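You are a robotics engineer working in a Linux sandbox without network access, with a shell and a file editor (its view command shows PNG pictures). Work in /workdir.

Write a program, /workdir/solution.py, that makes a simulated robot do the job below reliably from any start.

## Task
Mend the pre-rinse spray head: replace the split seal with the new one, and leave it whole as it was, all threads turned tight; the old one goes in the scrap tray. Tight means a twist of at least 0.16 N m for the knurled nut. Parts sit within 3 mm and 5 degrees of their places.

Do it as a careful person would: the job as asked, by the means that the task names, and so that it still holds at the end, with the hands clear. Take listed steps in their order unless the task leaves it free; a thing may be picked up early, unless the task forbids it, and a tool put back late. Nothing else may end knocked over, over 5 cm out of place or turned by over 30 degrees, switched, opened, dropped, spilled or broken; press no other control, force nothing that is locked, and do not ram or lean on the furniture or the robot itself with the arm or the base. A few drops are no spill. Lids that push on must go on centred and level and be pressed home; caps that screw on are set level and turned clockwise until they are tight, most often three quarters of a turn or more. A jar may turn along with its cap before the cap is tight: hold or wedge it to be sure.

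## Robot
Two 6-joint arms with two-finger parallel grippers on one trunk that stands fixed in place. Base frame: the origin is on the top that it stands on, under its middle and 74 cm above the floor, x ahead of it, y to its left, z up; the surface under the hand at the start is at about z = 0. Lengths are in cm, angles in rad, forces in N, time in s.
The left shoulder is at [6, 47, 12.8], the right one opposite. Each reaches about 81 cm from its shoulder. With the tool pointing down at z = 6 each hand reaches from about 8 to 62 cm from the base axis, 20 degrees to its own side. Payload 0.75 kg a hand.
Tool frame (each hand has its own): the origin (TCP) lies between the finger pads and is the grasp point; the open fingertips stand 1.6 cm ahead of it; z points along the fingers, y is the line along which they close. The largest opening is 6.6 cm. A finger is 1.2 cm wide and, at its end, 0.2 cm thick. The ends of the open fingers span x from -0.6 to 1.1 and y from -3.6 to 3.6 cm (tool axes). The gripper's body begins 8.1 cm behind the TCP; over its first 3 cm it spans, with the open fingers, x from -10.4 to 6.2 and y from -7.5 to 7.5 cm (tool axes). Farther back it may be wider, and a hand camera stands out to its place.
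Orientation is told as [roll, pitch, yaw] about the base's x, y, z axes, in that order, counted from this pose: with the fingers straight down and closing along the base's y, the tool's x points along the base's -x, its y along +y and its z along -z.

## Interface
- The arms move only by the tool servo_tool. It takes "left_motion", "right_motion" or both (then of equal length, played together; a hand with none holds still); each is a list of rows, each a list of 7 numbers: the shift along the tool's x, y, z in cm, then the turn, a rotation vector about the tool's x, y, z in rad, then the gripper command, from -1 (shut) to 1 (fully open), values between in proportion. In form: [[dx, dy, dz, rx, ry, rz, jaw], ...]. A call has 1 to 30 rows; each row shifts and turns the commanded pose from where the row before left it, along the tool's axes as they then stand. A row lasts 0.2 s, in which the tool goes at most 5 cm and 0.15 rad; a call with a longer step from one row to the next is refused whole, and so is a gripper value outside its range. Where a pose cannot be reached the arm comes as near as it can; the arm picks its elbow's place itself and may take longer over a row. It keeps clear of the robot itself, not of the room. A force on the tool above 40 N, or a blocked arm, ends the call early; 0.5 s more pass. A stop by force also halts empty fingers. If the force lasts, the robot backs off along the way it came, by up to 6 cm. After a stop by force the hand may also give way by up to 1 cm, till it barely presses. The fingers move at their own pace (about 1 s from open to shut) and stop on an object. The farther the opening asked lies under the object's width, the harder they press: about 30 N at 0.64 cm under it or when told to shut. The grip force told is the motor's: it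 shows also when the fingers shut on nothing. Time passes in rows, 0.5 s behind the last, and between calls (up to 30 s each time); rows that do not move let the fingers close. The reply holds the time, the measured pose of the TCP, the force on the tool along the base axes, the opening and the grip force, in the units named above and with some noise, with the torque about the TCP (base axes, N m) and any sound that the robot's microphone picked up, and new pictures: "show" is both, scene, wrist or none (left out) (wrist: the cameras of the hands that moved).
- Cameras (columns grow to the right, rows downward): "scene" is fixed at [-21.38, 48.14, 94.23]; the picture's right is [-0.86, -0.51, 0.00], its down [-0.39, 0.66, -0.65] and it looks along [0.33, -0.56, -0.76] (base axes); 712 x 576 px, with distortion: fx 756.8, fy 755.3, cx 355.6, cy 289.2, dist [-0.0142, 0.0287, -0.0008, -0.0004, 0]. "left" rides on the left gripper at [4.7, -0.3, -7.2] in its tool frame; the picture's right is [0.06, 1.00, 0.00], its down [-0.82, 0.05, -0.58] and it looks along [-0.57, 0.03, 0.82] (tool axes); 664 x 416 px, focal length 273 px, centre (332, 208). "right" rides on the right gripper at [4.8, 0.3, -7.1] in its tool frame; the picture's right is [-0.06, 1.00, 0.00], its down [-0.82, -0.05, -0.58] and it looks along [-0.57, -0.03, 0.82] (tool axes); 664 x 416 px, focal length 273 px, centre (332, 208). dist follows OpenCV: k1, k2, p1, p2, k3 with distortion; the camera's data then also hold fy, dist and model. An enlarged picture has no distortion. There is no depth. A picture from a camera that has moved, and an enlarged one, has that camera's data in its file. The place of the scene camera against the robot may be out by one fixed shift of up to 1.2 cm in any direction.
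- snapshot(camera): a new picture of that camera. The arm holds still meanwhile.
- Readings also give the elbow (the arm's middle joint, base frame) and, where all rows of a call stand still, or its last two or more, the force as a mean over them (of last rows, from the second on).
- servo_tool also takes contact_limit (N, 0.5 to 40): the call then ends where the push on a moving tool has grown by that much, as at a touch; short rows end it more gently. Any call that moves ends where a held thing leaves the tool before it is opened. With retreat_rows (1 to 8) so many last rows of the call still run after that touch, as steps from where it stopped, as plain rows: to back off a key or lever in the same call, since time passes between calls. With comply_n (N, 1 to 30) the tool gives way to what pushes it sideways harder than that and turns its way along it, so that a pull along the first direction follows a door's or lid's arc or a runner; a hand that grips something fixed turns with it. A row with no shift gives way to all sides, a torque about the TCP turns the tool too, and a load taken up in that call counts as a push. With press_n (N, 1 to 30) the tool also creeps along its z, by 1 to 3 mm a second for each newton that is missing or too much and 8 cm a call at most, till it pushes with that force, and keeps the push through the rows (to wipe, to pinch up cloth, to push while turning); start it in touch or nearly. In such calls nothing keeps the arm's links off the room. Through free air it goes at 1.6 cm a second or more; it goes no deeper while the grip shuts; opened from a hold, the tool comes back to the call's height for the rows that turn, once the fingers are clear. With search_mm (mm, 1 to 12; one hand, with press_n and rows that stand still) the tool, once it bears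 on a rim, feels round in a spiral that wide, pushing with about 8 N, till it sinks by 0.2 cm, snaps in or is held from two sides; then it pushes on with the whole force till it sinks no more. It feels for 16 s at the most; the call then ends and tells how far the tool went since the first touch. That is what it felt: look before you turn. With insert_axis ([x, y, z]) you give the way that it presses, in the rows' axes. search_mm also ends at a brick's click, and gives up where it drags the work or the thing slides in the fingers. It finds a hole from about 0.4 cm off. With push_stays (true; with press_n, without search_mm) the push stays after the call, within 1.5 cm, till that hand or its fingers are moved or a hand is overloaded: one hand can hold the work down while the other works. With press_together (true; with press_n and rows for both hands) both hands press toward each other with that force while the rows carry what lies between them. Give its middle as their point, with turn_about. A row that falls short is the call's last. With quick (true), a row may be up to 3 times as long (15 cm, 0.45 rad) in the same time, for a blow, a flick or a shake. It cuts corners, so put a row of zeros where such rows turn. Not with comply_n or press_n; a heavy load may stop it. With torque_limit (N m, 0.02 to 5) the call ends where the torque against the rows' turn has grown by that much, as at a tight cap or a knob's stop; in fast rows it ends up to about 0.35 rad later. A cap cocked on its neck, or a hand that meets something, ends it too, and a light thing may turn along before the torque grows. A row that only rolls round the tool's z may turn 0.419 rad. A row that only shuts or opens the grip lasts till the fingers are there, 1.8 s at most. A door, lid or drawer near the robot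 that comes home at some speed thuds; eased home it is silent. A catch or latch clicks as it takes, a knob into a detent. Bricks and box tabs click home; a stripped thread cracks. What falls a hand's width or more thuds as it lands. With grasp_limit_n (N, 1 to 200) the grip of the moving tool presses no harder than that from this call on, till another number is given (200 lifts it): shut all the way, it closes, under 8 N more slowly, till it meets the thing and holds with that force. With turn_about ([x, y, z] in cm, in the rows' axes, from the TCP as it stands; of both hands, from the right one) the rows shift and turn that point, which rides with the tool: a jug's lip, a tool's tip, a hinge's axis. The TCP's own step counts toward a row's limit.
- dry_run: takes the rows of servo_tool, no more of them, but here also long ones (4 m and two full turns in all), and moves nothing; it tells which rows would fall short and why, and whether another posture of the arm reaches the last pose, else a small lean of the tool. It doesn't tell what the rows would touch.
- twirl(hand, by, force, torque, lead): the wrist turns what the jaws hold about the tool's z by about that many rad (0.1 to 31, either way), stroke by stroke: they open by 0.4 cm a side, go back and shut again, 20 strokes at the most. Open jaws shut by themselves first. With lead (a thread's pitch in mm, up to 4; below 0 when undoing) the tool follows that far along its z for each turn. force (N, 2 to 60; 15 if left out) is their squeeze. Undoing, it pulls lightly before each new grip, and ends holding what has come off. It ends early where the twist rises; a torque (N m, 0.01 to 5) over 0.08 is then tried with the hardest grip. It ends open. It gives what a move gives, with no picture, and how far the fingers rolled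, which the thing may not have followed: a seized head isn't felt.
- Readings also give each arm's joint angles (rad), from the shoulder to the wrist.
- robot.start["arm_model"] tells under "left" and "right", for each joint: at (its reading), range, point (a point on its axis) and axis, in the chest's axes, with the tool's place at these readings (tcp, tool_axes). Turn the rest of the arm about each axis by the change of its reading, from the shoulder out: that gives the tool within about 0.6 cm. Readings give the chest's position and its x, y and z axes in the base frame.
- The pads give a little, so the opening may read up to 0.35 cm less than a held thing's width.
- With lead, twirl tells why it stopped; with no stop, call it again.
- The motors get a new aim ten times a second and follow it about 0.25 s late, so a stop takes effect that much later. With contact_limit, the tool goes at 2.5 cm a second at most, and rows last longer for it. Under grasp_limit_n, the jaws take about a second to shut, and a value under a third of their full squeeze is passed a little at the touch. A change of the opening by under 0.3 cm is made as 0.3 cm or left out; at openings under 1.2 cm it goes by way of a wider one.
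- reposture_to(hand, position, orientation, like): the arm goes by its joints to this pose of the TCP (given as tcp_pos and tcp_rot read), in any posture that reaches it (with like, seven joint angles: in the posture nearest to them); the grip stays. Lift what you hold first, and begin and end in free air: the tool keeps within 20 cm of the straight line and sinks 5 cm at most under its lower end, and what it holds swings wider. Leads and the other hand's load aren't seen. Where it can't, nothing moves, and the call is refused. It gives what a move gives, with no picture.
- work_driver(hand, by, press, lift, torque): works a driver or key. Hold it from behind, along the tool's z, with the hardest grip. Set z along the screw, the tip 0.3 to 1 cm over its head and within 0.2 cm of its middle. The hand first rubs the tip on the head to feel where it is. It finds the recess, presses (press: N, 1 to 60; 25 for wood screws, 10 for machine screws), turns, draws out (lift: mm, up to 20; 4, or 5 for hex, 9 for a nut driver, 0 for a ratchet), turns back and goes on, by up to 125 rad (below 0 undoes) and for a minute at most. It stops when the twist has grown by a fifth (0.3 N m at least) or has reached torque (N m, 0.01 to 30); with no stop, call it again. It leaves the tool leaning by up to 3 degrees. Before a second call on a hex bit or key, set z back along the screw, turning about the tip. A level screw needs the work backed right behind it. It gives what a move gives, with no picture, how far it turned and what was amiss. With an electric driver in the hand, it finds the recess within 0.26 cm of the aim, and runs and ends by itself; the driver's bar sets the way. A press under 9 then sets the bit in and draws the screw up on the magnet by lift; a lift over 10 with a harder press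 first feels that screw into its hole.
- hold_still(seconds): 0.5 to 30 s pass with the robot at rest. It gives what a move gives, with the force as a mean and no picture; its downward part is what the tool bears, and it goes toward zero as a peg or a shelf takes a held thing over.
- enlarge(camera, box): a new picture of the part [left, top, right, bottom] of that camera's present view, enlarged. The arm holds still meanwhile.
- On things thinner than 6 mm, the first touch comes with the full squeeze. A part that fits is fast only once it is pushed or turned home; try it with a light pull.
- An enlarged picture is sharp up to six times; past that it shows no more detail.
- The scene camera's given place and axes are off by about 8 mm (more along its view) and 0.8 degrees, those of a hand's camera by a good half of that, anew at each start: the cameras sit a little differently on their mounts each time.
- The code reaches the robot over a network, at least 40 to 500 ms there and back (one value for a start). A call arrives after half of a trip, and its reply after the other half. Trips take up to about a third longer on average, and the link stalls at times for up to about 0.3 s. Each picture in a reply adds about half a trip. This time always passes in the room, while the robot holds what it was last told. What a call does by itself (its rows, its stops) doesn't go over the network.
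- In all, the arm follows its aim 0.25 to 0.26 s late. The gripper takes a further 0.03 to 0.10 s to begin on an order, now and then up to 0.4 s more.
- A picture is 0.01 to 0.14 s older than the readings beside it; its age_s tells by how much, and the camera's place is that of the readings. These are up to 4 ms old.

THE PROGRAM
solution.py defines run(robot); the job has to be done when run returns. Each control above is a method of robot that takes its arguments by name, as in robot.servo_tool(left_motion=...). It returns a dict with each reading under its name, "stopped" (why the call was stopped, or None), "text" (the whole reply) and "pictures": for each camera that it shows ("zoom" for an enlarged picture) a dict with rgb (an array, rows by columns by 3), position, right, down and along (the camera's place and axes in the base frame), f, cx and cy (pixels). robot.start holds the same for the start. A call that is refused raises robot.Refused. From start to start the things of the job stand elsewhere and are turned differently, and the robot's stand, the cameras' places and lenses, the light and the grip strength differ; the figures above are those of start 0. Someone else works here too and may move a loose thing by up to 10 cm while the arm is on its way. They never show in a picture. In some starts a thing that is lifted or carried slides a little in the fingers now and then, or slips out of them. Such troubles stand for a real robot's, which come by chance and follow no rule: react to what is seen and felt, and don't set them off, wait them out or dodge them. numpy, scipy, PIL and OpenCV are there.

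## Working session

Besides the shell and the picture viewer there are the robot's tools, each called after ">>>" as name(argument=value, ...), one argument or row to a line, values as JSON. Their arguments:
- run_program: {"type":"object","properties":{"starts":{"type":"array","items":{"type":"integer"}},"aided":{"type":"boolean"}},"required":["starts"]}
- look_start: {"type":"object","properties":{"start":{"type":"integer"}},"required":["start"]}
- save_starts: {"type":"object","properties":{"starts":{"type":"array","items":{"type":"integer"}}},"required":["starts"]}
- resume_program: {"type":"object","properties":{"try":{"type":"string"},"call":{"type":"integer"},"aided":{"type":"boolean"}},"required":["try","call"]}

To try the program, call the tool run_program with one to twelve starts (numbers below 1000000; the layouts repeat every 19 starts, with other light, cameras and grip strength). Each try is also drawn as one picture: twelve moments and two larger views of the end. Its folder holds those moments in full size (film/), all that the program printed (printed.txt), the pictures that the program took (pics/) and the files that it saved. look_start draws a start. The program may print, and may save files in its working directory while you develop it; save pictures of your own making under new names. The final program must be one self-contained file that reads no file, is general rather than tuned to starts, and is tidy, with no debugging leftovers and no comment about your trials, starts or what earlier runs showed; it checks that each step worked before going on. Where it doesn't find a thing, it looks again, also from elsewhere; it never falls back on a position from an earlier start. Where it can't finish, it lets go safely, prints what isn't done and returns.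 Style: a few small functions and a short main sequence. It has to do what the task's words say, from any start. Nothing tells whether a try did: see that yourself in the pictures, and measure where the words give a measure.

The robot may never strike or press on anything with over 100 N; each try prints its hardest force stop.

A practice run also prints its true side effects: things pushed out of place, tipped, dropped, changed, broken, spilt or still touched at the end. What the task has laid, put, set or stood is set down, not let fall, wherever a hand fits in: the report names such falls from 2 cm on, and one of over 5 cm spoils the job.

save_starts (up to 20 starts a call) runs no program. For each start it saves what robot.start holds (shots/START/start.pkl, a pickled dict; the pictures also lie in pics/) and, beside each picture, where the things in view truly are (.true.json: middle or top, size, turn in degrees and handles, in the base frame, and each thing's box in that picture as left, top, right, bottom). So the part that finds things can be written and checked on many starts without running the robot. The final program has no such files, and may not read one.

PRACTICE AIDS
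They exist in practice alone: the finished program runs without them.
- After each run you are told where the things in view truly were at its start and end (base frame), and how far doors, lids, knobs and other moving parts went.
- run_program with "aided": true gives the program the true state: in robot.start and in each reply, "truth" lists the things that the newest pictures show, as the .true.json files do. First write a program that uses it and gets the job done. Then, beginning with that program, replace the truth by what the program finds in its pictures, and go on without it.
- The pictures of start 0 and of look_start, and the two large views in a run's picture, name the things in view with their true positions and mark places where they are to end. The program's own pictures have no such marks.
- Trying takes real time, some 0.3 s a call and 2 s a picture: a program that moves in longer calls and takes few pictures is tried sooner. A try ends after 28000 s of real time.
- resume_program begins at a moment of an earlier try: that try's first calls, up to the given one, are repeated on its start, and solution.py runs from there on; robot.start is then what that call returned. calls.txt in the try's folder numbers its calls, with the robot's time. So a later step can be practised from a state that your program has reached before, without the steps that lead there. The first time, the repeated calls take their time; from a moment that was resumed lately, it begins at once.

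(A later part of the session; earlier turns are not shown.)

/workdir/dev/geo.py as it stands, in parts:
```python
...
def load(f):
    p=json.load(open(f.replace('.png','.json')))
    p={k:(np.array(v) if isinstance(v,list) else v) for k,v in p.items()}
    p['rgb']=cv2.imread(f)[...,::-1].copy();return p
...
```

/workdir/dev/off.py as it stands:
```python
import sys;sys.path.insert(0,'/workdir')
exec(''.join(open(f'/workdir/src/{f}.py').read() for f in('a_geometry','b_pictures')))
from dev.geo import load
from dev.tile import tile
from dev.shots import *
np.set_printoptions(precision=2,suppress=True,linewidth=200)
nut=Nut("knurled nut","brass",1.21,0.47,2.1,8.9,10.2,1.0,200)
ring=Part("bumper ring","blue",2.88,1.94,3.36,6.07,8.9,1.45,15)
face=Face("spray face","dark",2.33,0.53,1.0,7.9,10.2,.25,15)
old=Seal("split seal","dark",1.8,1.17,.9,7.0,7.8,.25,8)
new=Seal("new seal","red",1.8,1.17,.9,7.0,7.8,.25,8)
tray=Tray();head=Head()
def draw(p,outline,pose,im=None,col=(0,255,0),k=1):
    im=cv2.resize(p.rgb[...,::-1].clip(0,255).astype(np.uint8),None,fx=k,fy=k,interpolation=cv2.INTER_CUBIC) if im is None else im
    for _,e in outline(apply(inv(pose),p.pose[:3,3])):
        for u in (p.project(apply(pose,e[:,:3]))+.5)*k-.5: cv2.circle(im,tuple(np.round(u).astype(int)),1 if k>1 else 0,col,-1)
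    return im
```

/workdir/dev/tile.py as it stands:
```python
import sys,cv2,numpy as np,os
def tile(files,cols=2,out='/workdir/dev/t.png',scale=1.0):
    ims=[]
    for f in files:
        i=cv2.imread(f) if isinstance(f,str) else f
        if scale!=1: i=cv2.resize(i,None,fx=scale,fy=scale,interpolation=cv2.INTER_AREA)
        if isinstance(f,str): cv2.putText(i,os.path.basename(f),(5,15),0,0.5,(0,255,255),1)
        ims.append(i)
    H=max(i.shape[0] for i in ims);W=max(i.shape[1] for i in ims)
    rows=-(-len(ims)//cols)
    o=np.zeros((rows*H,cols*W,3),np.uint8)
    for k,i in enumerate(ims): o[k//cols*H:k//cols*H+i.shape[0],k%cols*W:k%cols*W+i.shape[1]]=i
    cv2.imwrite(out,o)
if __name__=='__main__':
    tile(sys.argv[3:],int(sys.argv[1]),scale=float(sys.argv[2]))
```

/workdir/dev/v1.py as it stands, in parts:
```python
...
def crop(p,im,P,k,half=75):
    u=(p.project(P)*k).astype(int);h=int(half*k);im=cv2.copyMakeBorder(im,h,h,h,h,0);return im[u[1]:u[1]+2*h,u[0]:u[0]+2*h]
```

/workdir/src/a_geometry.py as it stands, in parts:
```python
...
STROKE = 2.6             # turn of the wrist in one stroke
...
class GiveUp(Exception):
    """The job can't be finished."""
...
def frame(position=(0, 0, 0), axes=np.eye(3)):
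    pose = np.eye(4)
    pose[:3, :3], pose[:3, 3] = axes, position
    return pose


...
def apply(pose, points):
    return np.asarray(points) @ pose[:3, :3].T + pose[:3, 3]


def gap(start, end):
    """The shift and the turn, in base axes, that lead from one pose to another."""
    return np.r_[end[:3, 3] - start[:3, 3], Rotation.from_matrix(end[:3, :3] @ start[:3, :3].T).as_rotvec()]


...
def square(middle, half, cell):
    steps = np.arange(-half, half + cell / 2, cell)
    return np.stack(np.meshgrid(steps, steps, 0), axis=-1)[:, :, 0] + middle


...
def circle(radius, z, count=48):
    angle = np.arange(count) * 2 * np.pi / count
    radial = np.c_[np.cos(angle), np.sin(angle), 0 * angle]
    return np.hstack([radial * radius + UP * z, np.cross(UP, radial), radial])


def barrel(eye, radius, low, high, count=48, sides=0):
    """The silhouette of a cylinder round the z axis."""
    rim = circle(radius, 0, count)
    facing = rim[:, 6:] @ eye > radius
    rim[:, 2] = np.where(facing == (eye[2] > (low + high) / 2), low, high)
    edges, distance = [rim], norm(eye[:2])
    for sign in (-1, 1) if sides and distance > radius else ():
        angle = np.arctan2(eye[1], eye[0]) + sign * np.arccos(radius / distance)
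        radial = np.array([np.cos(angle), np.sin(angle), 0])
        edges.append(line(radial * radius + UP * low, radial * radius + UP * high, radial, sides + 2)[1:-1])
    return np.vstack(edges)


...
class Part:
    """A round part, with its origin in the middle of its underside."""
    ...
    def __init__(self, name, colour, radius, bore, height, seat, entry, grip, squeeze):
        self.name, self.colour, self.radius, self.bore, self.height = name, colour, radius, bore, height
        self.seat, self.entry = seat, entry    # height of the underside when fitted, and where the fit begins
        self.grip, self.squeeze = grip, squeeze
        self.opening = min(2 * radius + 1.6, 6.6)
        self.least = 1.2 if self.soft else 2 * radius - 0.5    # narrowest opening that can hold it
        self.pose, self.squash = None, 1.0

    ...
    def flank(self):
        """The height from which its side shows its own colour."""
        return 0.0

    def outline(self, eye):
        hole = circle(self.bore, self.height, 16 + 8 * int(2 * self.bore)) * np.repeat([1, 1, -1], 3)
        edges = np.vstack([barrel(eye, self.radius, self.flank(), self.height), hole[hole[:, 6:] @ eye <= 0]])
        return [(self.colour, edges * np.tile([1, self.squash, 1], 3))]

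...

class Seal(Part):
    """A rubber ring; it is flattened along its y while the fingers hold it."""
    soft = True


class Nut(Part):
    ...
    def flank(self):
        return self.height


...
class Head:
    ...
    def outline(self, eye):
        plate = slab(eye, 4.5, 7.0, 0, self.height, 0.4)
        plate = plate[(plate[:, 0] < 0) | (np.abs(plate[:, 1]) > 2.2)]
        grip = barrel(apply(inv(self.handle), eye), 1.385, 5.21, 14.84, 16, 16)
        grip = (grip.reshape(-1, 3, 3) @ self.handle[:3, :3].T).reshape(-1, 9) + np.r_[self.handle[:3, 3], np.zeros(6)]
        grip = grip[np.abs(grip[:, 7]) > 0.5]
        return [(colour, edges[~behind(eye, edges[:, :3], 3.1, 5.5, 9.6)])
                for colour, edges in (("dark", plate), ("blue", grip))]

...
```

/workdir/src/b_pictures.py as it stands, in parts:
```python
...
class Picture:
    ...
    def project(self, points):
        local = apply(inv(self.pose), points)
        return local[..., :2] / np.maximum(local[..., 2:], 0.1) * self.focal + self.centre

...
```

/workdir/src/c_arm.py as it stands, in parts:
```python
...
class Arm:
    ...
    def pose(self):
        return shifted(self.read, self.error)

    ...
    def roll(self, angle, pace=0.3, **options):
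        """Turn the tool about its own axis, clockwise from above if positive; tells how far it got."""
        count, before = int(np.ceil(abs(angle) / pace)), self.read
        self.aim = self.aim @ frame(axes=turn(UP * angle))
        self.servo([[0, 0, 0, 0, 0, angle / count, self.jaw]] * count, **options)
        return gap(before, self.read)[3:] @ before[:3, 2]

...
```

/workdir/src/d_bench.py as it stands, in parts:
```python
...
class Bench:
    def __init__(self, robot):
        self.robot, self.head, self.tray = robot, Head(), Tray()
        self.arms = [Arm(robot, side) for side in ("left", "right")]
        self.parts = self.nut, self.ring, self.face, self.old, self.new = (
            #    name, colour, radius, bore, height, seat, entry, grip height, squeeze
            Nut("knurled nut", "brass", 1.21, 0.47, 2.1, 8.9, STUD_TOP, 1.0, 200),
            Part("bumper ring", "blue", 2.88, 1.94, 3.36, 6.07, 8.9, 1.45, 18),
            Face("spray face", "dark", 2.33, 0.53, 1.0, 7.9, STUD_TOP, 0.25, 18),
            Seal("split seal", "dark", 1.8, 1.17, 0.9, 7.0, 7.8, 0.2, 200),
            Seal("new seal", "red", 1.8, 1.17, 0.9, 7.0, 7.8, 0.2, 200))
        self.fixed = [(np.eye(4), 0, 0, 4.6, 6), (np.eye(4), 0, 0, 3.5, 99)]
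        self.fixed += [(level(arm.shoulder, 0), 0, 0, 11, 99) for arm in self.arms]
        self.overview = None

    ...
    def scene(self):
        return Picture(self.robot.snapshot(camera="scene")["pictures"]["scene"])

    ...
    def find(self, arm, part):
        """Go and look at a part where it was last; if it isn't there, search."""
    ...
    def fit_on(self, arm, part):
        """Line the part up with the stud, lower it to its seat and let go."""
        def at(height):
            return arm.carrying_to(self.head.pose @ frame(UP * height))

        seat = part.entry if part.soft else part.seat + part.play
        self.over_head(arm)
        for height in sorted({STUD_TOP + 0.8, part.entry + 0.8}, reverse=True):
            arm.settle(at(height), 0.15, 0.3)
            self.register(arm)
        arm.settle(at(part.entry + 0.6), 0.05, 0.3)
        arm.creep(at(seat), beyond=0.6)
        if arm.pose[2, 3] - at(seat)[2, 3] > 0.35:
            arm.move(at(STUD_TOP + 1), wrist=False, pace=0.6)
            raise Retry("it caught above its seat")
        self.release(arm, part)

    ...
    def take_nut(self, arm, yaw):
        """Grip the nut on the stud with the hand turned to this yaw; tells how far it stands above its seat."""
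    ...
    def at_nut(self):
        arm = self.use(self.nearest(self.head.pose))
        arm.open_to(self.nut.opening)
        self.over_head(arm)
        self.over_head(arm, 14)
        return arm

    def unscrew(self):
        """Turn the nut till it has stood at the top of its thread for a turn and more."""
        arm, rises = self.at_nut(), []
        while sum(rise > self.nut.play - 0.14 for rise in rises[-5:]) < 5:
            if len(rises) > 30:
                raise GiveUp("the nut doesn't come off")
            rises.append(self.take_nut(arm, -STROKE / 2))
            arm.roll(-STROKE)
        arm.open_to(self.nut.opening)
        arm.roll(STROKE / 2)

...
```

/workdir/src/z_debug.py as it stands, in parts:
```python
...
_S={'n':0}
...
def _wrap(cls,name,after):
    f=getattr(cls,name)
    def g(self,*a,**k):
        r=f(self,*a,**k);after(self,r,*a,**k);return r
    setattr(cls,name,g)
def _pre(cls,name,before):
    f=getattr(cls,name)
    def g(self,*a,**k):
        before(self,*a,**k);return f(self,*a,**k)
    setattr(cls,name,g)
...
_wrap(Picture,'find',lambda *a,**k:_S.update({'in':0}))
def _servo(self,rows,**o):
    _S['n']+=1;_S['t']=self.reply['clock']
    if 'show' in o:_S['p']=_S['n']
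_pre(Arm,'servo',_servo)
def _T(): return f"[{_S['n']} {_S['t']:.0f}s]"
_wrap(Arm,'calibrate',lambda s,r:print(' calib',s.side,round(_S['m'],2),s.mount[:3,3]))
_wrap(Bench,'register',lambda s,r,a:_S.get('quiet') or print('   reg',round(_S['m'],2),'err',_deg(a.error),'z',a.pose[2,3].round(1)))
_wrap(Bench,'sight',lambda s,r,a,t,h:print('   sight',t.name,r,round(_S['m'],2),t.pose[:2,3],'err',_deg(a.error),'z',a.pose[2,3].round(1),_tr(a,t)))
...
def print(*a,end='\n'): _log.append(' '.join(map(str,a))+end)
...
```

View /workdir/dev/t.png

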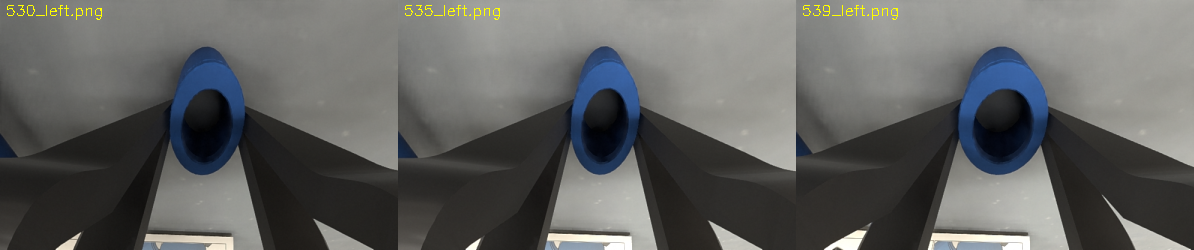

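```bash
cd /workdir && cat > dev/n1.py <<'EOF'
from dev.v1 import *
import os
ims=[]
for run,c in (('021_start7',(22.5,2,0)),('021_start18',(22.5,-13,0))):
  al=sorted(f for f in glob.glob(f'runs/{run}/pics/*.png') if 'scene' not in f)
  for i in (6,7,8,9,27,28):
    f=al[i]
    p,m=reg(f,c)
    out=[]
    for r in (1.21,1.25):
        nut.radius=r
        s=p.find(nut,frame(np.add(c,(0,0,9.25))),.4,.3,.03)
        out.append(None if s is None else (s[:3,3]-c-(0,0,8.9)))
    print(f[-13:],round(m,2),(p.pose[:3,3]-c),*out)
    if len(ims)<3 and i in(7,8,27):
        im=draw(p,nut.outline,frame(np.add(c,(0,0,8.9+(0.68 if i>20 else 0)))),k=5)
        ims.append(crop(p,im,np.add(c,(0,0,10.7)),5,45))
cv2.imwrite('dev/t.png',np.hstack(ims))
EOF
python3 -m dev.n1
```

```text
/014_left.png 1.0 [-4.34 -0.8  22.14] [-0.32 -0.04  0.43] [-0.21 -0.02  0.12]
/017_left.png 1.0 [-4.44 -0.51 20.1 ] [-0.37 -0.02  0.37] [-0.24 -0.    0.11]
/019_left.png 0.97 [-1.12  4.39 20.07] [0.07 0.28 0.43] [0.11 0.15 0.16]
/028_left.png 0.86 [-1.78  4.25 17.68] [0.05 0.18 0.27] [0.1  0.06 0.08]
/178_left.png 0.96 [-1.73  4.28 18.48] [0.14 0.16 0.94] [0.19 0.05 0.74]
/185_left.png 0.93 [-1.45  4.46 18.5 ] [0.13 0.15 0.95] [0.18 0.05 0.77]
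015_right.png 1.0 [-4.57  0.23 23.22] [-0.35  0.01  0.5 ] [-0.24  0.01  0.17]
017_right.png 1.0 [-4.53  0.1  20.97] [-0.34  0.01  0.39] [-0.23  0.01  0.11]
019_right.png 0.95 [-0.55  4.53 20.78] [0.06 0.26 0.45] [0.07 0.14 0.17]
027_right.png 0.89 [-1.3   4.7  19.04] [0.07 0.24 0.37] [0.1  0.14 0.15]
170_right.png 0.97 [-0.99  4.61 19.4 ] [0.14 0.21 0.97] [0.17 0.09 0.75]
177_right.png 0.95 [-1.05  4.87 19.71] [0.14 0.23 1.  ] [0.17 0.09 0.76]
```

View /workdir/dev/t.png

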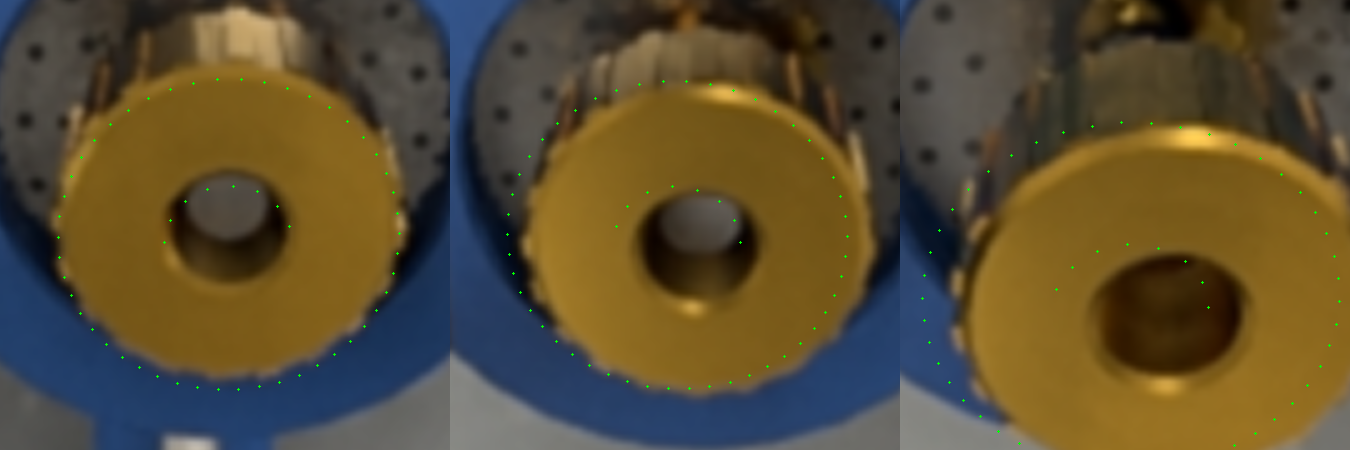

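```bash
cd /workdir && python3 - <<'EOF'
import json,glob
for t in json.load(open(glob.glob('shots/7/pics/*scene.true.json')[0])):
    if 'nut' in t['name'] or 'face' in t['name'] or 'ring' in t['name']: print(t)
EOF
cat > dev/n1.py <<'EOF'
from dev.v1 import *
import os
for run,c in (('021_start7',(22.5,2,0)),('021_start18',(22.5,-13,0))):
  al=sorted(f for f in glob.glob(f'runs/{run}/pics/*.png') if 'scene' not in f)
  for i in (6,7,8,9,27,28):
    f=al[i]
    p,m=reg(f,c)
    s=p.find(ring,frame(np.add(c,(0,0,6.07))),.4,.3,.03)
    ro=None if s is None else s[:3,3]+s[:3,2]*3.36-c-(0,0,9.43)
    out=[]
    for r in (1.27,1.3,1.33):
        nut.radius=r
        s=p.find(nut,frame(np.add(c,(0,0,9.25))),.4,.3,.03)
        out.append(None if s is None else (s[:3,3]+s[:3,2]*2.1-c-(0,0,11)))
    print(f[-13:-4],round(m,2),(p.pose[:3,3]-c).round(1),ro,*out)
EOF
python3 -m dev.n1
```

```text
/014_left 1.0 [-4.3 -0.8 22.1] [-0.1  -0.01 -0.02] [-0.1   0.   -0.03] [-0.01  0.02 -0.26] [ 0.08  0.03 -0.48]
/017_left 1.0 [-4.4 -0.5 20.1] [-0.09 -0.01 -0.04] [-0.1  -0.   -0.02] [-0.02  0.01 -0.21] [ 0.07  0.01 -0.4 ]
/019_left 0.97 [-1.1  4.4 20.1] [0.13 0.05 0.07] [0.16 0.04 0.03] [ 0.19 -0.05 -0.16] [ 0.21 -0.14 -0.35]
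/028_left 0.86 [-1.8  4.3 17.7] [0.1  0.07 0.06] [ 0.16  0.   -0.01] [ 0.2  -0.07 -0.14] [ 0.23 -0.15 -0.26]
/178_left 0.96 [-1.7  4.3 18.5] [0.16 0.09 0.1 ] [0.24 0.01 0.64] [ 0.29 -0.08  0.49] [ 0.33 -0.17  0.34]
/185_left 0.93 [-1.4  4.5 18.5] [0.15 0.1  0.08] [0.23 0.01 0.67] [ 0.25 -0.06  0.56] [ 0.29 -0.15  0.43]
015_right 1.0 [-4.6  0.2 23.2] [-0.09  0.   -0.02] [-0.11 -0.    0.01] [-0.03 -0.01 -0.21] [ 0.05 -0.01 -0.45]
017_right 1.0 [-4.5  0.1 21. ] [-0.07  0.01 -0.04] [-0.08  0.01 -0.03] [ 0.    0.   -0.23] [ 0.09  0.   -0.43]
019_right 0.95 [-0.6  4.5 20.8] [ 0.1  -0.02  0.01] [ 0.12 -0.02  0.02] [ 0.14 -0.11 -0.18] [ 0.15 -0.2  -0.38]
027_right 0.89 [-1.3  4.7 19. ] [0.12 0.07 0.06] [0.15 0.04 0.04] [ 0.18 -0.05 -0.12] [ 0.21 -0.14 -0.28]
170_right 0.97 [-1.   4.6 19.4] [0.15 0.09 0.07] [0.22 0.03 0.65] [ 0.24 -0.06  0.49] [ 0.27 -0.16  0.32]
177_right 0.95 [-1.1  4.9 19.7] [0.16 0.11 0.09] [0.22 0.03 0.64] [ 0.24 -0.07  0.47] [ 0.27 -0.16  0.31]Traceback (most recent call last):
  File "<stdin>", line 3, in <module>
TypeError: string indices must be integers, not 'str'
```

```bash
cd /workdir && sed -i 's/"brass", 1.21/"brass", 1.27/' src/d_bench.py && sed -i 's/"brass",1.21/"brass",1.27/' dev/off.py && ls runs/021_start7/pics/*right.png | tr '\n' ' '; cat > dev/n2.py <<'EOF'
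from dev.v1 import *
import sys
run,c=sys.argv[1],eval(sys.argv[2])
ims=[]
for n in sys.argv[3:]:
    f=glob.glob(f'runs/{run}/pics/{n}_*.png')[0]
    p0=Picture(load(f))
    p,m=reg(f,c)
    print(n,m,gap(p0.pose,p.pose))
    ims.append(draw(p,head.outline,frame(c)))
while len(ims)%2: ims.append(ims[0]*0)
cv2.imwrite('dev/t.png',np.vstack([np.hstack(ims[i:i+2]) for i in range(0,len(ims),2)]))
EOF
```

```text
runs/021_start7/pics/000_right.png runs/021_start7/pics/006_right.png runs/021_start7/pics/377_right.png runs/021_start7/pics/380_right.png runs/021_start7/pics/382_right.png runs/021_start7/pics/386_right.png runs/021_start7/pics/389_right.png runs/021_start7/pics/392_right.png runs/021_start7/pics/394_right.png runs/021_start7/pics/412_right.png runs/021_start7/pics/416_right.png runs/021_start7/pics/419_right.png 
```

```bash
cd /workdir && python3 -m dev.n2 021_start7 "(22.5,2,0)" 009 412 416 419
```

```text
009 1.0 [ 0.19 -0.15 -0.84  0.02  0.01  0.03]
412 0.8656716417910447 [ 0.6  -0.12 -0.52 -0.04 -0.04  0.09]
416 0.4189189189189189 [-3.44 -3.56 -1.33  0.14 -0.13  0.05]
419 0.43283582089552236 [-2.4  -2.   -0.56  0.06 -0.06  0.09]
```

View /workdir/dev/t.png

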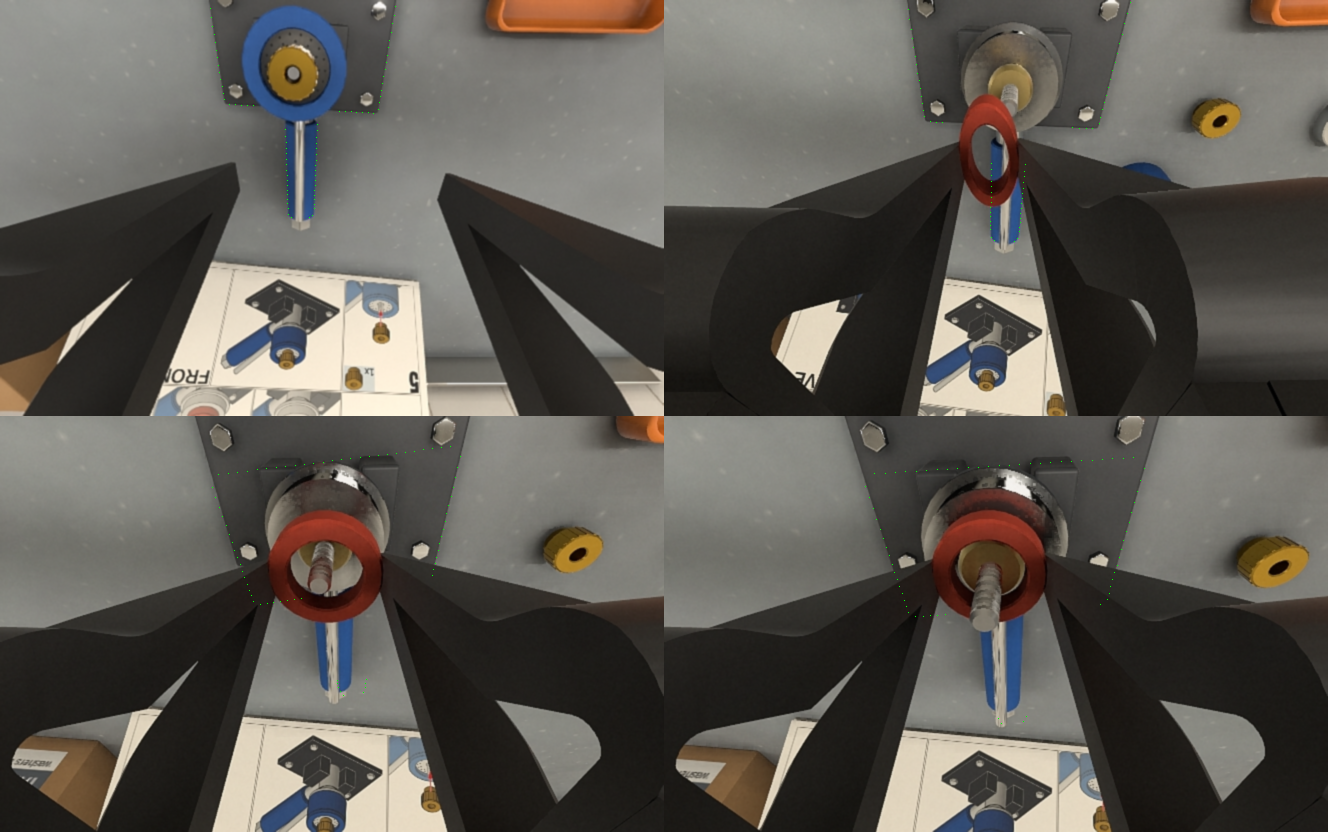

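```bash
cd /workdir && cat > dev/n3.py <<'EOF'
from dev.v1 import *
ims=[]
for run,c,ns in (('021_start7',(22.5,2,0),('009','012','017')),('021_start18',(22.5,-13,0),('015',))):
  for n in ns:
    f=glob.glob(f'runs/{run}/pics/{n}_*.png')[0]
    p,m=reg(f,c)
    row=[]
    raw=load(f)['rgb'].astype(np.float32)
    for sx,sy in((1,1),(1,-1),(-1,1),(-1,-1)):
        g=square(np.add(c,(3.4*sx,5.8*sy,1.0)),1.2,0.0125)
        u=p.project(g).astype(np.float32)
        im=cv2.remap(raw,u[...,0],u[...,1],cv2.INTER_CUBIC).clip(0,255).astype(np.uint8)[...,::-1].copy()
        cv2.circle(im,(96,96),40,(0,255,0),1);cv2.circle(im,(96,96),1,(0,0,255),1)
        row.append(im)
    print(n,m,p.pose[:3,3]-c)
    ims.append(np.hstack(row))
cv2.imwrite('dev/t.png',np.vstack(ims))
EOF
python3 -m dev.n3
```

```text
009 1.0 [-2.86  1.3  26.37]
012 1.0 [-4.24 -0.78 22.31]
017 1.0 [-4.44 -0.51 20.1 ]
015 1.0 [-4.57  0.23 23.22]
```

View /workdir/dev/t.png

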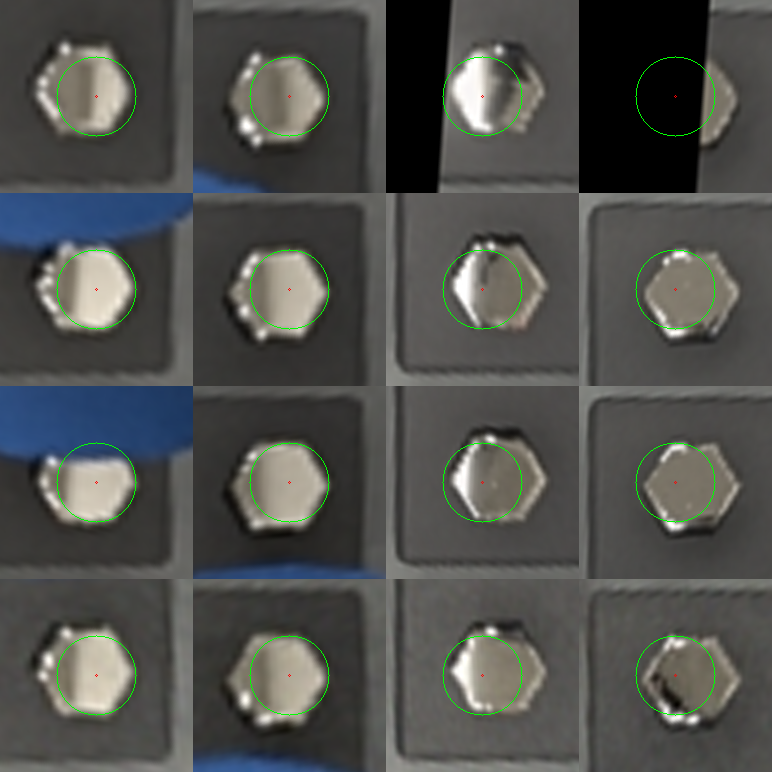

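```bash
cd /workdir && python3 - <<'EOF'
from dev.ed import *
sub('a_geometry',
('''        grip = barrel(apply(inv(self.handle)''','''        bolts = [hole(0.53, 1.07, 12) + np.r_[x, y, np.zeros(7)] for x in (-3.2, 3.2) for y in (-5.8, 5.8)]
        grip = barrel(apply(inv(self.handle)'''),
('(("dark", plate), ("blue", grip))','(("dark", np.vstack([plate, *bolts])), ("blue", grip))'),
('''def barrel(eye''','''def hole(radius, z, count):
    return circle(radius, z, count) * np.repeat([1, 1, -1], 3)


def barrel(eye'''),
('''        hole = circle(self.bore, self.height, 16 + 8 * int(2 * self.bore)) * np.repeat([1, 1, -1], 3)
        edges = np.vstack([barrel(eye, self.radius, self.flank(), self.height), hole[hole[:, 6:] @ eye <= 0]])
''','''        bore = hole(self.bore, self.height, 16 + 8 * int(2 * self.bore))
        edges = np.vstack([barrel(eye, self.radius, self.flank(), self.height), bore[bore[:, 6:] @ eye <= 0]])
'''),
('self.least = 1.2 if self.soft else','self.least = 0.7 * radius if self.soft else'),
('class Seal(Part):','class Rubber(Part):'),
)
sub('d_bench',('Seal("split','Rubber("split'),('Seal("new','Rubber("new'),('Part("bumper','Rubber("bumper'),
('seat = part.entry if part.soft else part.seat + part.play','seat = part.seat + part.play'),
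('''        """Turn the nut till it has stood at the top of its thread for a turn and more."""
        arm, rises = self.at_nut(), []
        while sum(rise > self.nut.play - 0.14 for rise in rises[-5:]) < 5:
            if len(rises) > 30:
                raise GiveUp("the nut doesn't come off")
            rises.append(self.take_nut(arm, -STROKE / 2))
            arm.roll(-STROKE)
''','''        """Turn the nut till it has been near the top of its thread for two turns."""
        arm, rises = self.at_nut(), []
        while sum(rise > self.nut.play - 0.2 for rise in rises) < 5:
            if len(rises) > 30:
                raise GiveUp("the nut doesn't come off")
            rises.append(self.take_nut(arm, -STROKE / 2))
            arm.roll(-STROKE)
'''))
sub('z_debug',("_wrap(Bench,'register'","_pre(Bench,'register',lambda *a:_S.update(ms=[]))\n_wrap(Picture,'fit',lambda s,r,*a,**k:_S.setdefault('ms',[]).append(r[1]) if getattr(a[0],'__self__',None).__class__ is Head else None)\n_wrap(Bench,'register'"),
("print('   reg',round(_S['m'],2)","print('   reg',round(max(_S['ms']),2)"))
EOF
sed -i 's/=Seal(/=Rubber(/; s/ring=Part(/ring=Rubber(/' dev/off.py; python3 -m dev.n2 021_start7 "(22.5,2,0)" 009 412 416 419 019 028; dev/mk
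```

```text
009 0.9557522123893806 [ 0.19 -0.04 -0.8   0.02  0.01  0.03]
412 0.9038461538461539 [ 0.62 -0.08 -0.45 -0.04 -0.04  0.09]
416 0.8522727272727273 [ 0.66 -0.18 -0.43 -0.04 -0.04  0.1 ]
419 0.2636363636363636 [-2.68 -2.13 -0.69  0.07 -0.08  0.08]
019 0.8974358974358975 [ 0.14  0.03 -0.55  0.03  0.02  0.03]
028 0.825 [-0.04 -0.08 -0.62  0.04  0.01  0.03]
1004 solution.py
```

>>> run_program(
  starts=[7,18],
  aided=true,
)

```text
start 7: the program ran to its end; ended at 971 s after 672 calls; force stops 0; side effects: none; picture: runs/023_start7/film.png
truly, at the start (base frame, cm): new seal middle [10.6, -21.4, 0.5], turned -161.0 degrees; spray face middle [22.5, 2.0, 8.4], turned -90.0 degrees; bumper ring middle [22.5, 2.0, 7.7], turned -90.0 degrees; knurled nut middle [22.5, 2.0, 9.9], turned -90.0 degrees; spray scrap top [14.6, 22.5, 0.4], turned -87.0 degrees; leaflet middle [57.9, -2.9, 13.3], turned -96.0 degrees; scrap tray middle [14.6, 22.5, 1.3], turned -87.0 degrees
truly, at the end (base frame, cm): new seal middle [10.6, -21.4, 0.5], turned -161.0 degrees; spray face middle [25.4, 27.4, 0.5], turned -90.0 degrees; bumper ring middle [33.0, 14.0, 1.7], turned -90.0 degrees; knurled nut middle [25.4, 16.9, 1.1], turned 164.0 degrees; split seal middle [22.5, 2.0, 7.5], turned -90.0 degrees; spray scrap top [14.6, 22.5, 0.4], turned -87.0 degrees; scrap tray middle [14.6, 22.5, 1.3], turned -87.0 degrees; tap spares box middle [61.5, -44.0, 5.0], turned -95.0 degrees
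The split seal: the fingers didn't close on it.
The split seal: it wasn't where it was last seen.
The split seal: it wasn't where it was last seen.
The split seal: it wasn't where it was last seen.
The split seal: it wasn't where it was last seen.
The split seal: it wasn't where it was last seen.
...
Not done: the split seal wouldn't go to its place.

start 18: the program ran to its end; ended at 1087 s after 913 calls; force stops 0; side effects: none; picture: runs/023_start18/film.png
truly, at the start (base frame, cm): new seal middle [16.0, -20.8, 0.5], turned 78.0 degrees; spray face middle [22.5, -13.0, 8.4], turned -90.0 degrees; bumper ring middle [22.5, -13.0, 7.7], turned -90.0 degrees; knurled nut middle [22.5, -13.0, 9.9], turned -90.0 degrees; spray scrap top [20.6, 10.9, 0.4], turned -56.0 degrees; leaflet middle [62.2, -6.6, 13.3], turned -89.0 degrees
truly, at the end (base frame, cm): spray face middle [22.5, -13.0, 8.4], turned -88.0 degrees; bumper ring middle [22.5, -13.0, 7.8], turned -74.0 degrees; knurled nut middle [22.5, -13.0, 9.9], turned -97.0 degrees; split seal middle [20.5, 11.0, 0.9], turned -101.0 degrees; spray scrap top [20.6, 10.9, 0.4], turned -56.0 degrees; tap spares box middle [61.5, -59.0, 5.0], turned -95.0 degrees
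The spray face: the fingers didn't close on it.
The bumper ring: it caught above its seat.
The bumper ring: it caught above its seat.
The bumper ring: it caught above its seat.
The bumper ring: it caught above its seat.
The bumper ring: it caught above its seat.
...
The spray head is mended.
```

```bash
cd /workdir && dev/pr 7 170 | sed -n 1,12p;  dev/pr 7 170 | grep -A14 -m1 "find left split"; dev/pr 18 170 | grep -B12 -m1 "didn't close";  dev/pr 18 170 | tac | grep -m2 -B1000 "pick right bumper" | tac | head -0; dev/pr 18 170 | grep -n "bumper ring \[" 
```

```text
/workdir/runs/023_start7
 calib left 1.0 [ 4.64 -0.55 -6.09]
 calib right 0.97 [ 4.01  0.42 -6.74]
   reg 0.96 err [1.61 2.07 0.16 0.91 0.1  1.01] z 20.4
   reg 0.96 err [1.72 1.99 0.17 1.26 0.37 0.95] z 16.2
survey [9 14s] [22.28  1.61] -1.1 tray [14.86 22.2 ] seal [ 10.3 -21.4]
   reg 0.96 err [-0.02  0.    0.16  1.19  0.28  0.94] z 16.0
   reg 0.94 err [-0.02 -0.03  0.17  1.25  0.32  0.93] z 13.5
(0.00) (-0.03) (-0.01) (-0.01) (0.10) (0.10) (0.17) (0.23) (0.22) (0.26) (0.32) (0.35) (0.41) (0.46) (0.49) (0.57) (0.51) (0.53) (0.62) (0.49) (0.51)   find left knurled 
   reg 0.95 err [-0.02 -0.05  0.14  1.37  0.46  0.98] z 16.4
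   reg 0.95 err [-0.01 -0.02  0.17  1.25  0.39  0.87] z 13.7
   fitted knurled nut True 0.98 [-0.08 -0.02  0.64 -0.19  1.23 -0.  ]
  find left split seal [276 323s]
   reg 0.96 err [-0.03 -0.01  0.16  1.15  0.37  0.95] z 16.0
   reg 0.95 err [-0.01 -0.03  0.13  1.22  0.43  0.93] z 14.2
   fitted split seal True 0.95 [0. 0. 0. 0. 0. 0.]
  pick left split seal [281 330s]
   reg 0.91 err [-0.01 -0.06  0.16  1.26  0.44  0.88] z 10.0
   creep False [ 0.04  0.11 -0.09] F [-2.2, 5.8, 0.6]
The split seal: the fingers didn't close on it.
  find left split seal [289 341s]
   sight split seal False 0.34 [22.28  1.61] err [-0.01 -0.06  0.16  1.26  0.44  0.88] z 16.1  true [22.5, 2.0, 7.5] tilt 0
The split seal: it wasn't where it was last seen.
  find left split seal [304 366s]
   grasp [1.04 0.18]
   sight split seal False 0.34 [25.29  7.  ] err [-0.01 -0.06  0.16  1.26  0.44  0.88] z 16.1  true [22.5, 2.0, 7.5] tilt 0
The split seal: it wasn't where it was last seen.
   reg 0.9 err [-0.04  0.14  0.21 -0.8  -0.93  1.31] z 10.3
   creep True [-0.01  0.1  -0.05] F [-5.2, -11.6, 0.9]
  find right new seal [416 524s]
   reg 0.95 err [-0.01  0.03  0.16 -0.95 -0.94  0.99] z 16.1
   reg 0.97 err [-0.    0.04  0.15 -0.84 -0.94  1.12] z 14.0
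   fitted new seal True 1.0 [ 0.04  0.05 -0.09 -0.36 -2.38  0.  ]
  find right spray face [422 530s]
   sight spray face True 0.95 [31.23 -0.82] err [-0.    0.04  0.16 -0.83 -0.97  1.12] z 16.3  true [31.3, -1.0, 0.5] tilt 0
  pick right spray face [427 537s]
   sight spray face True 1.0 [31.23 -0.88] err [-0.    0.04  0.15 -0.77 -0.87  1.12] z 7.0  true [31.3, -1.0, 0.5] tilt 0
   sight spray face True 1.0 [31.25 -0.95] err [-0.    0.04  0.13 -0.84 -0.66  1.12] z 3.2  true [31.3, -1.0, 0.5] tilt 0
   creep True [-0.12 -0.32  1.29] F [-2.9, -2.9, -2.5]
The spray face: the fingers didn't close on it.
24:  find right bumper ring [188 273s]
28:  pick right bumper ring [194 280s]
33:  lay_down right bumper ring [222 305s]
37:  find right bumper ring [245 329s]
125:  find right bumper ring [501 616s]
127:  pick right bumper ring [505 621s]
132:  fit_on right bumper ring [524 641s]
141:  fit_on right bumper ring [546 664s]
150:  fit_on right bumper ring [573 690s]
159:  fit_on right bumper ring [597 713s]
168:  fit_on right bumper ring [630 744s]
177:  fit_on right bumper ring [661 774s]
186:  fit_on right bumper ring [683 796s]
194:  find right bumper ring [718 831s]
198:  pick right bumper ring [724 838s]
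202:  find right bumper ring [739 854s]
```

```bash
cd /workdir && dev/pr 18 170 | sed -n '125,150p;186,250p' | grep -v "   reg 0.9"; ls runs/023_start18/pics/*.png | tail -50 | xargs -n1 basename | tr '\n' ' '
```

```text
  find right bumper ring [501 616s]
   sight bumper ring True 1.0 [ 29.55 -26.45] err [-0.02  0.04  0.07 -1.08 -0.13  1.17] z 16.4  true [29.7, -26.8, 1.7] tilt 0
  pick right bumper ring [505 621s]
   sight bumper ring True 1.0 [ 29.51 -26.65] err [-0.02  0.04  0.08 -1.37  0.16  1.17] z 9.4  true [29.7, -26.8, 1.7] tilt 0
   sight bumper ring True 1.0 [ 29.52 -26.7 ] err [-0.02  0.04  0.04 -1.37  0.26  1.17] z 5.4  true [29.7, -26.8, 1.7] tilt 0
   creep False [ 0.1   0.05 -0.01] F [-7.7, -6.1, -0.5]
   shut 3.2 14.1
  fit_on right bumper ring [524 641s]
   held bumper ring 1.0 [0.16 0.05 3.38] [ 2.99 -1.08] w 3.13 bel [ 22.38 -12.71  14.38]  true [22.7, -12.9, 14.5] tilt 4
   held bumper ring 0.93 [0.14 0.05 3.41] [ 3.12 -1.08] w 3.13 bel [ 22.38 -12.76  12.54]  true [22.6, -13.0, 12.6] tilt 1
   held bumper ring 0.93 [0.14 0.05 3.41] [ 3.05 -1.15] w 3.13 bel [ 22.37 -12.79  11.18]  true [22.6, -13.0, 11.3] tilt 0
   creep True [0.04 0.11 0.97] F [-5.4, -7.2, -2.7]
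The bumper ring: it caught above its seat.
  fit_on right bumper ring [546 664s]
   held bumper ring 1.0 [0.1  0.07 3.36] [ 4.53 -1.72] w 5.68 bel [ 22.04 -13.1   14.04]  true [22.4, -13.3, 14.1] tilt 4
   held bumper ring 0.96 [0.1  0.06 3.36] [ 4.49 -1.64] w 5.68 bel [ 22.32 -12.86  12.56]  true [22.5, -13.2, 12.5] tilt 1
   held bumper ring 0.96 [0.1  0.06 3.37] [ 4.49 -1.73] w 5.68 bel [ 22.34 -12.95  11.31]  true [22.6, -13.2, 11.3] tilt 1
   creep True [-0.02  0.06  1.05] F [-5.2, -6.6, -0.6]
The bumper ring: it caught above its seat.
  fit_on right bumper ring [573 690s]
  fit_on right bumper ring [683 796s]
   held bumper ring 0.98 [-0.24  0.15  3.11] [15.9  -4.12] w 5.64 bel [ 22.23 -12.7   14.77]  true [22.6, -12.8, 14.8] tilt 17
   held bumper ring 1.0 [-0.22  0.16  3.11] [15.68 -4.33] w 5.64 bel [ 22.29 -12.83  12.94]  true [22.5, -13.1, 12.8] tilt 1
   held bumper ring 1.0 [-0.22  0.17  3.11] [15.62 -4.48] w 5.64 bel [ 22.23 -12.84  11.26]  true [22.5, -13.0, 11.2] tilt 0
   creep True [-0.02  0.11  0.03] F [-3.3, 0.2, 0.2]
  find right bumper ring [718 831s]
   reg 0.83 err [ 0.01  0.02  0.18 -0.95 -0.95  0.99] z 16.4
   reg 0.78 err [-0.04  0.04  0.16 -0.83 -0.94  1.18] z 13.9
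   fitted bumper ring True 0.62 [ 0.02  0.26  2.73 30.5  -3.02  0.06]
  pick right bumper ring [724 838s]
   reg 0.79 err [-0.03  0.04  0.14 -0.9  -0.89  1.08] z 14.2
   creep True [-0.07 -0.23  0.37] F [-4.2, -8.4, -1.7]
The bumper ring: the fingers didn't close on it.
  find right bumper ring [739 854s]
   fitted bumper ring True 0.99 [-0.08  0.    0.1  -0.09 -0.41 -0.  ]
  find right knurled nut [745 861s]
   sight knurled nut True 1.0 [ 22.22 -27.68] err [-0.04  0.05  0.63 -0.86 -1.06  1.16] z 16.4  true [22.3, -28.1, 1.1] tilt 0
  pick right knurled nut [750 868s]
   sight knurled nut True 1.0 [ 22.21 -27.84] err [-0.04  0.05  0.47 -0.79 -0.97  1.16] z 7.9  true [22.3, -28.1, 1.1] tilt 0
   sight knurled nut True 1.0 [ 22.15 -27.93] err [-0.04  0.05  0.27 -0.85 -0.9   1.16] z 4.0  true [22.3, -28.1, 1.1] tilt 0
   creep False [ 0.01  0.02 -0.07] F [-6.9, -6.0, 0.1]
   shut 2.38 32.8
  fit_on right knurled nut [768 886s]
   held knurled nut 1.0 [ 0.15 -0.01  2.48] [3.55 0.63] w 2.38 bel [ 22.62 -12.83  15.01]  true [22.9, -13.0, 15.1] tilt 3
   held knurled nut 0.89 [ 0.19 -0.04  2.45] [2.73 1.4 ] w 2.38 bel [ 22.23 -12.81  11.97]  true [22.4, -13.0, 12.1] tilt 1
   creep True [ 0.02  0.05 -0.13] F [-3.6, -6.2, -3.3]
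  find right knurled nut [788 907s]
   fitted knurled nut True 1.0 [-0.07  0.    0.62  0.04  1.15  0.  ]
(0.59) (0.47) (0.44) (0.36) (0.36) (0.28) (0.25) (0.16) (0.18) (0.10) (0.04) (0.02) (0.00) (-0.09) (-0.10) (-0.04) 
 tight 0.34 [908 1079s]
The spray head is mended.
582_right.png 584_right.png 601_right.png 606_right.png 608_right.png 628_right.png 630_right.png 633_right.png 653_right.png 656_right.png 659_right.png 687_right.png 689_right.png 692_right.png 720_right.png 722_right.png 725_right.png 742_right.png 744_right.png 748_right.png 779_right.png 781_right.png 784_right.png 799_right.png 803_right.png 808_right.png 811_right.png 814_right.png 828_right.png 831_right.png 849_right.png 852_right.png 855_right.png 858_right.png 860_right.png 866_right.png 872_right.png 878_right.png 886_right.png 893_right.png 900_right.png 907_right.png 913_right.png 921_right.png 931_right.png 938_right.png 943_right.png 949_right.png 957_right.png 964_right.png 
```

```bash
cd /workdir && cat >> src/z_debug.py <<'EOF'
import pickle as _pk
class _Proxy:
    def __init__(s,r): s._r=r;s.start=r.start;s.Refused=r.Refused
    def __getattr__(s,k):
        f=getattr(s._r,k)
        def g(**a):
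            _S['n']+=1;r=f(**a);_S['t']=r.get('clock',0)
            snd=[l for l in r['text'].split('\n') if 'sound' in l.lower() or 'heard' in l.lower()]
            if snd: print('   SOUND',_T(),snd)
            return r
        return g
_states={}
def _dump(b,*a):
    _states[_S['n']]=_pk.dumps(dict(poses=[t.pose for t in (b.head,b.tray,*b.parts)],fixed=b.fixed,
      arms=[{k:(v.name if k=='load' and v else {x:y for x,y in v.items() if x!='pictures'} if k=='reply' else v) for k,v in vars(m).items() if k!='robot'} for m in b.arms]))
    _S['ov']=vars(b.overview)
for _n in('pick','lay_down','put_in_tray','fit_on','find','unscrew','tighten'): _pre(Bench,_n,_dump)
def restore(robot,folder,n):
    st,ov,start=_pk.load(open(f'/workdir/runs/{folder}/states.pkl','rb'));d=_pk.loads(st[n])
    now=robot.start;robot.start=start;b=Bench(robot);robot.start=now;_S['n']=n
    for t,p in zip((b.head,b.tray,*b.parts),d['poses']):t.pose=p
    b.fixed=d['fixed'];b.overview=Picture.__new__(Picture);vars(b.overview).update(ov)
    for m,v in zip(b.arms,d['arms']):
        vars(m).update(v);m.load=next((p for p in b.parts if p.name==v['load']),None)
    return b
_run2=run
def run(robot):
    global _run
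    robot=_Proxy(robot);_S['t']=0
    if 'trial' in globals():
        try: trial(robot)
        finally: _b.print(''.join(_log))
        return
    try: _run2(robot)
    finally: _pk.dump((_states,_S.get('ov'),dict(robot.start)),open('states.pkl','wb'))
EOF
python3 - <<'EOF'
from dev.ed import *
cut('z_debug','def _servo(','def _T()','')
EOF
dev/mk; python3 dev/tile.py 2 0.8 $(ls runs/023_start7/pics/*left.png | awk -F/ '{n=$NF+0; if(n>305&&n<345)print}' | head -4)
```

```text
1035 solution.py
```

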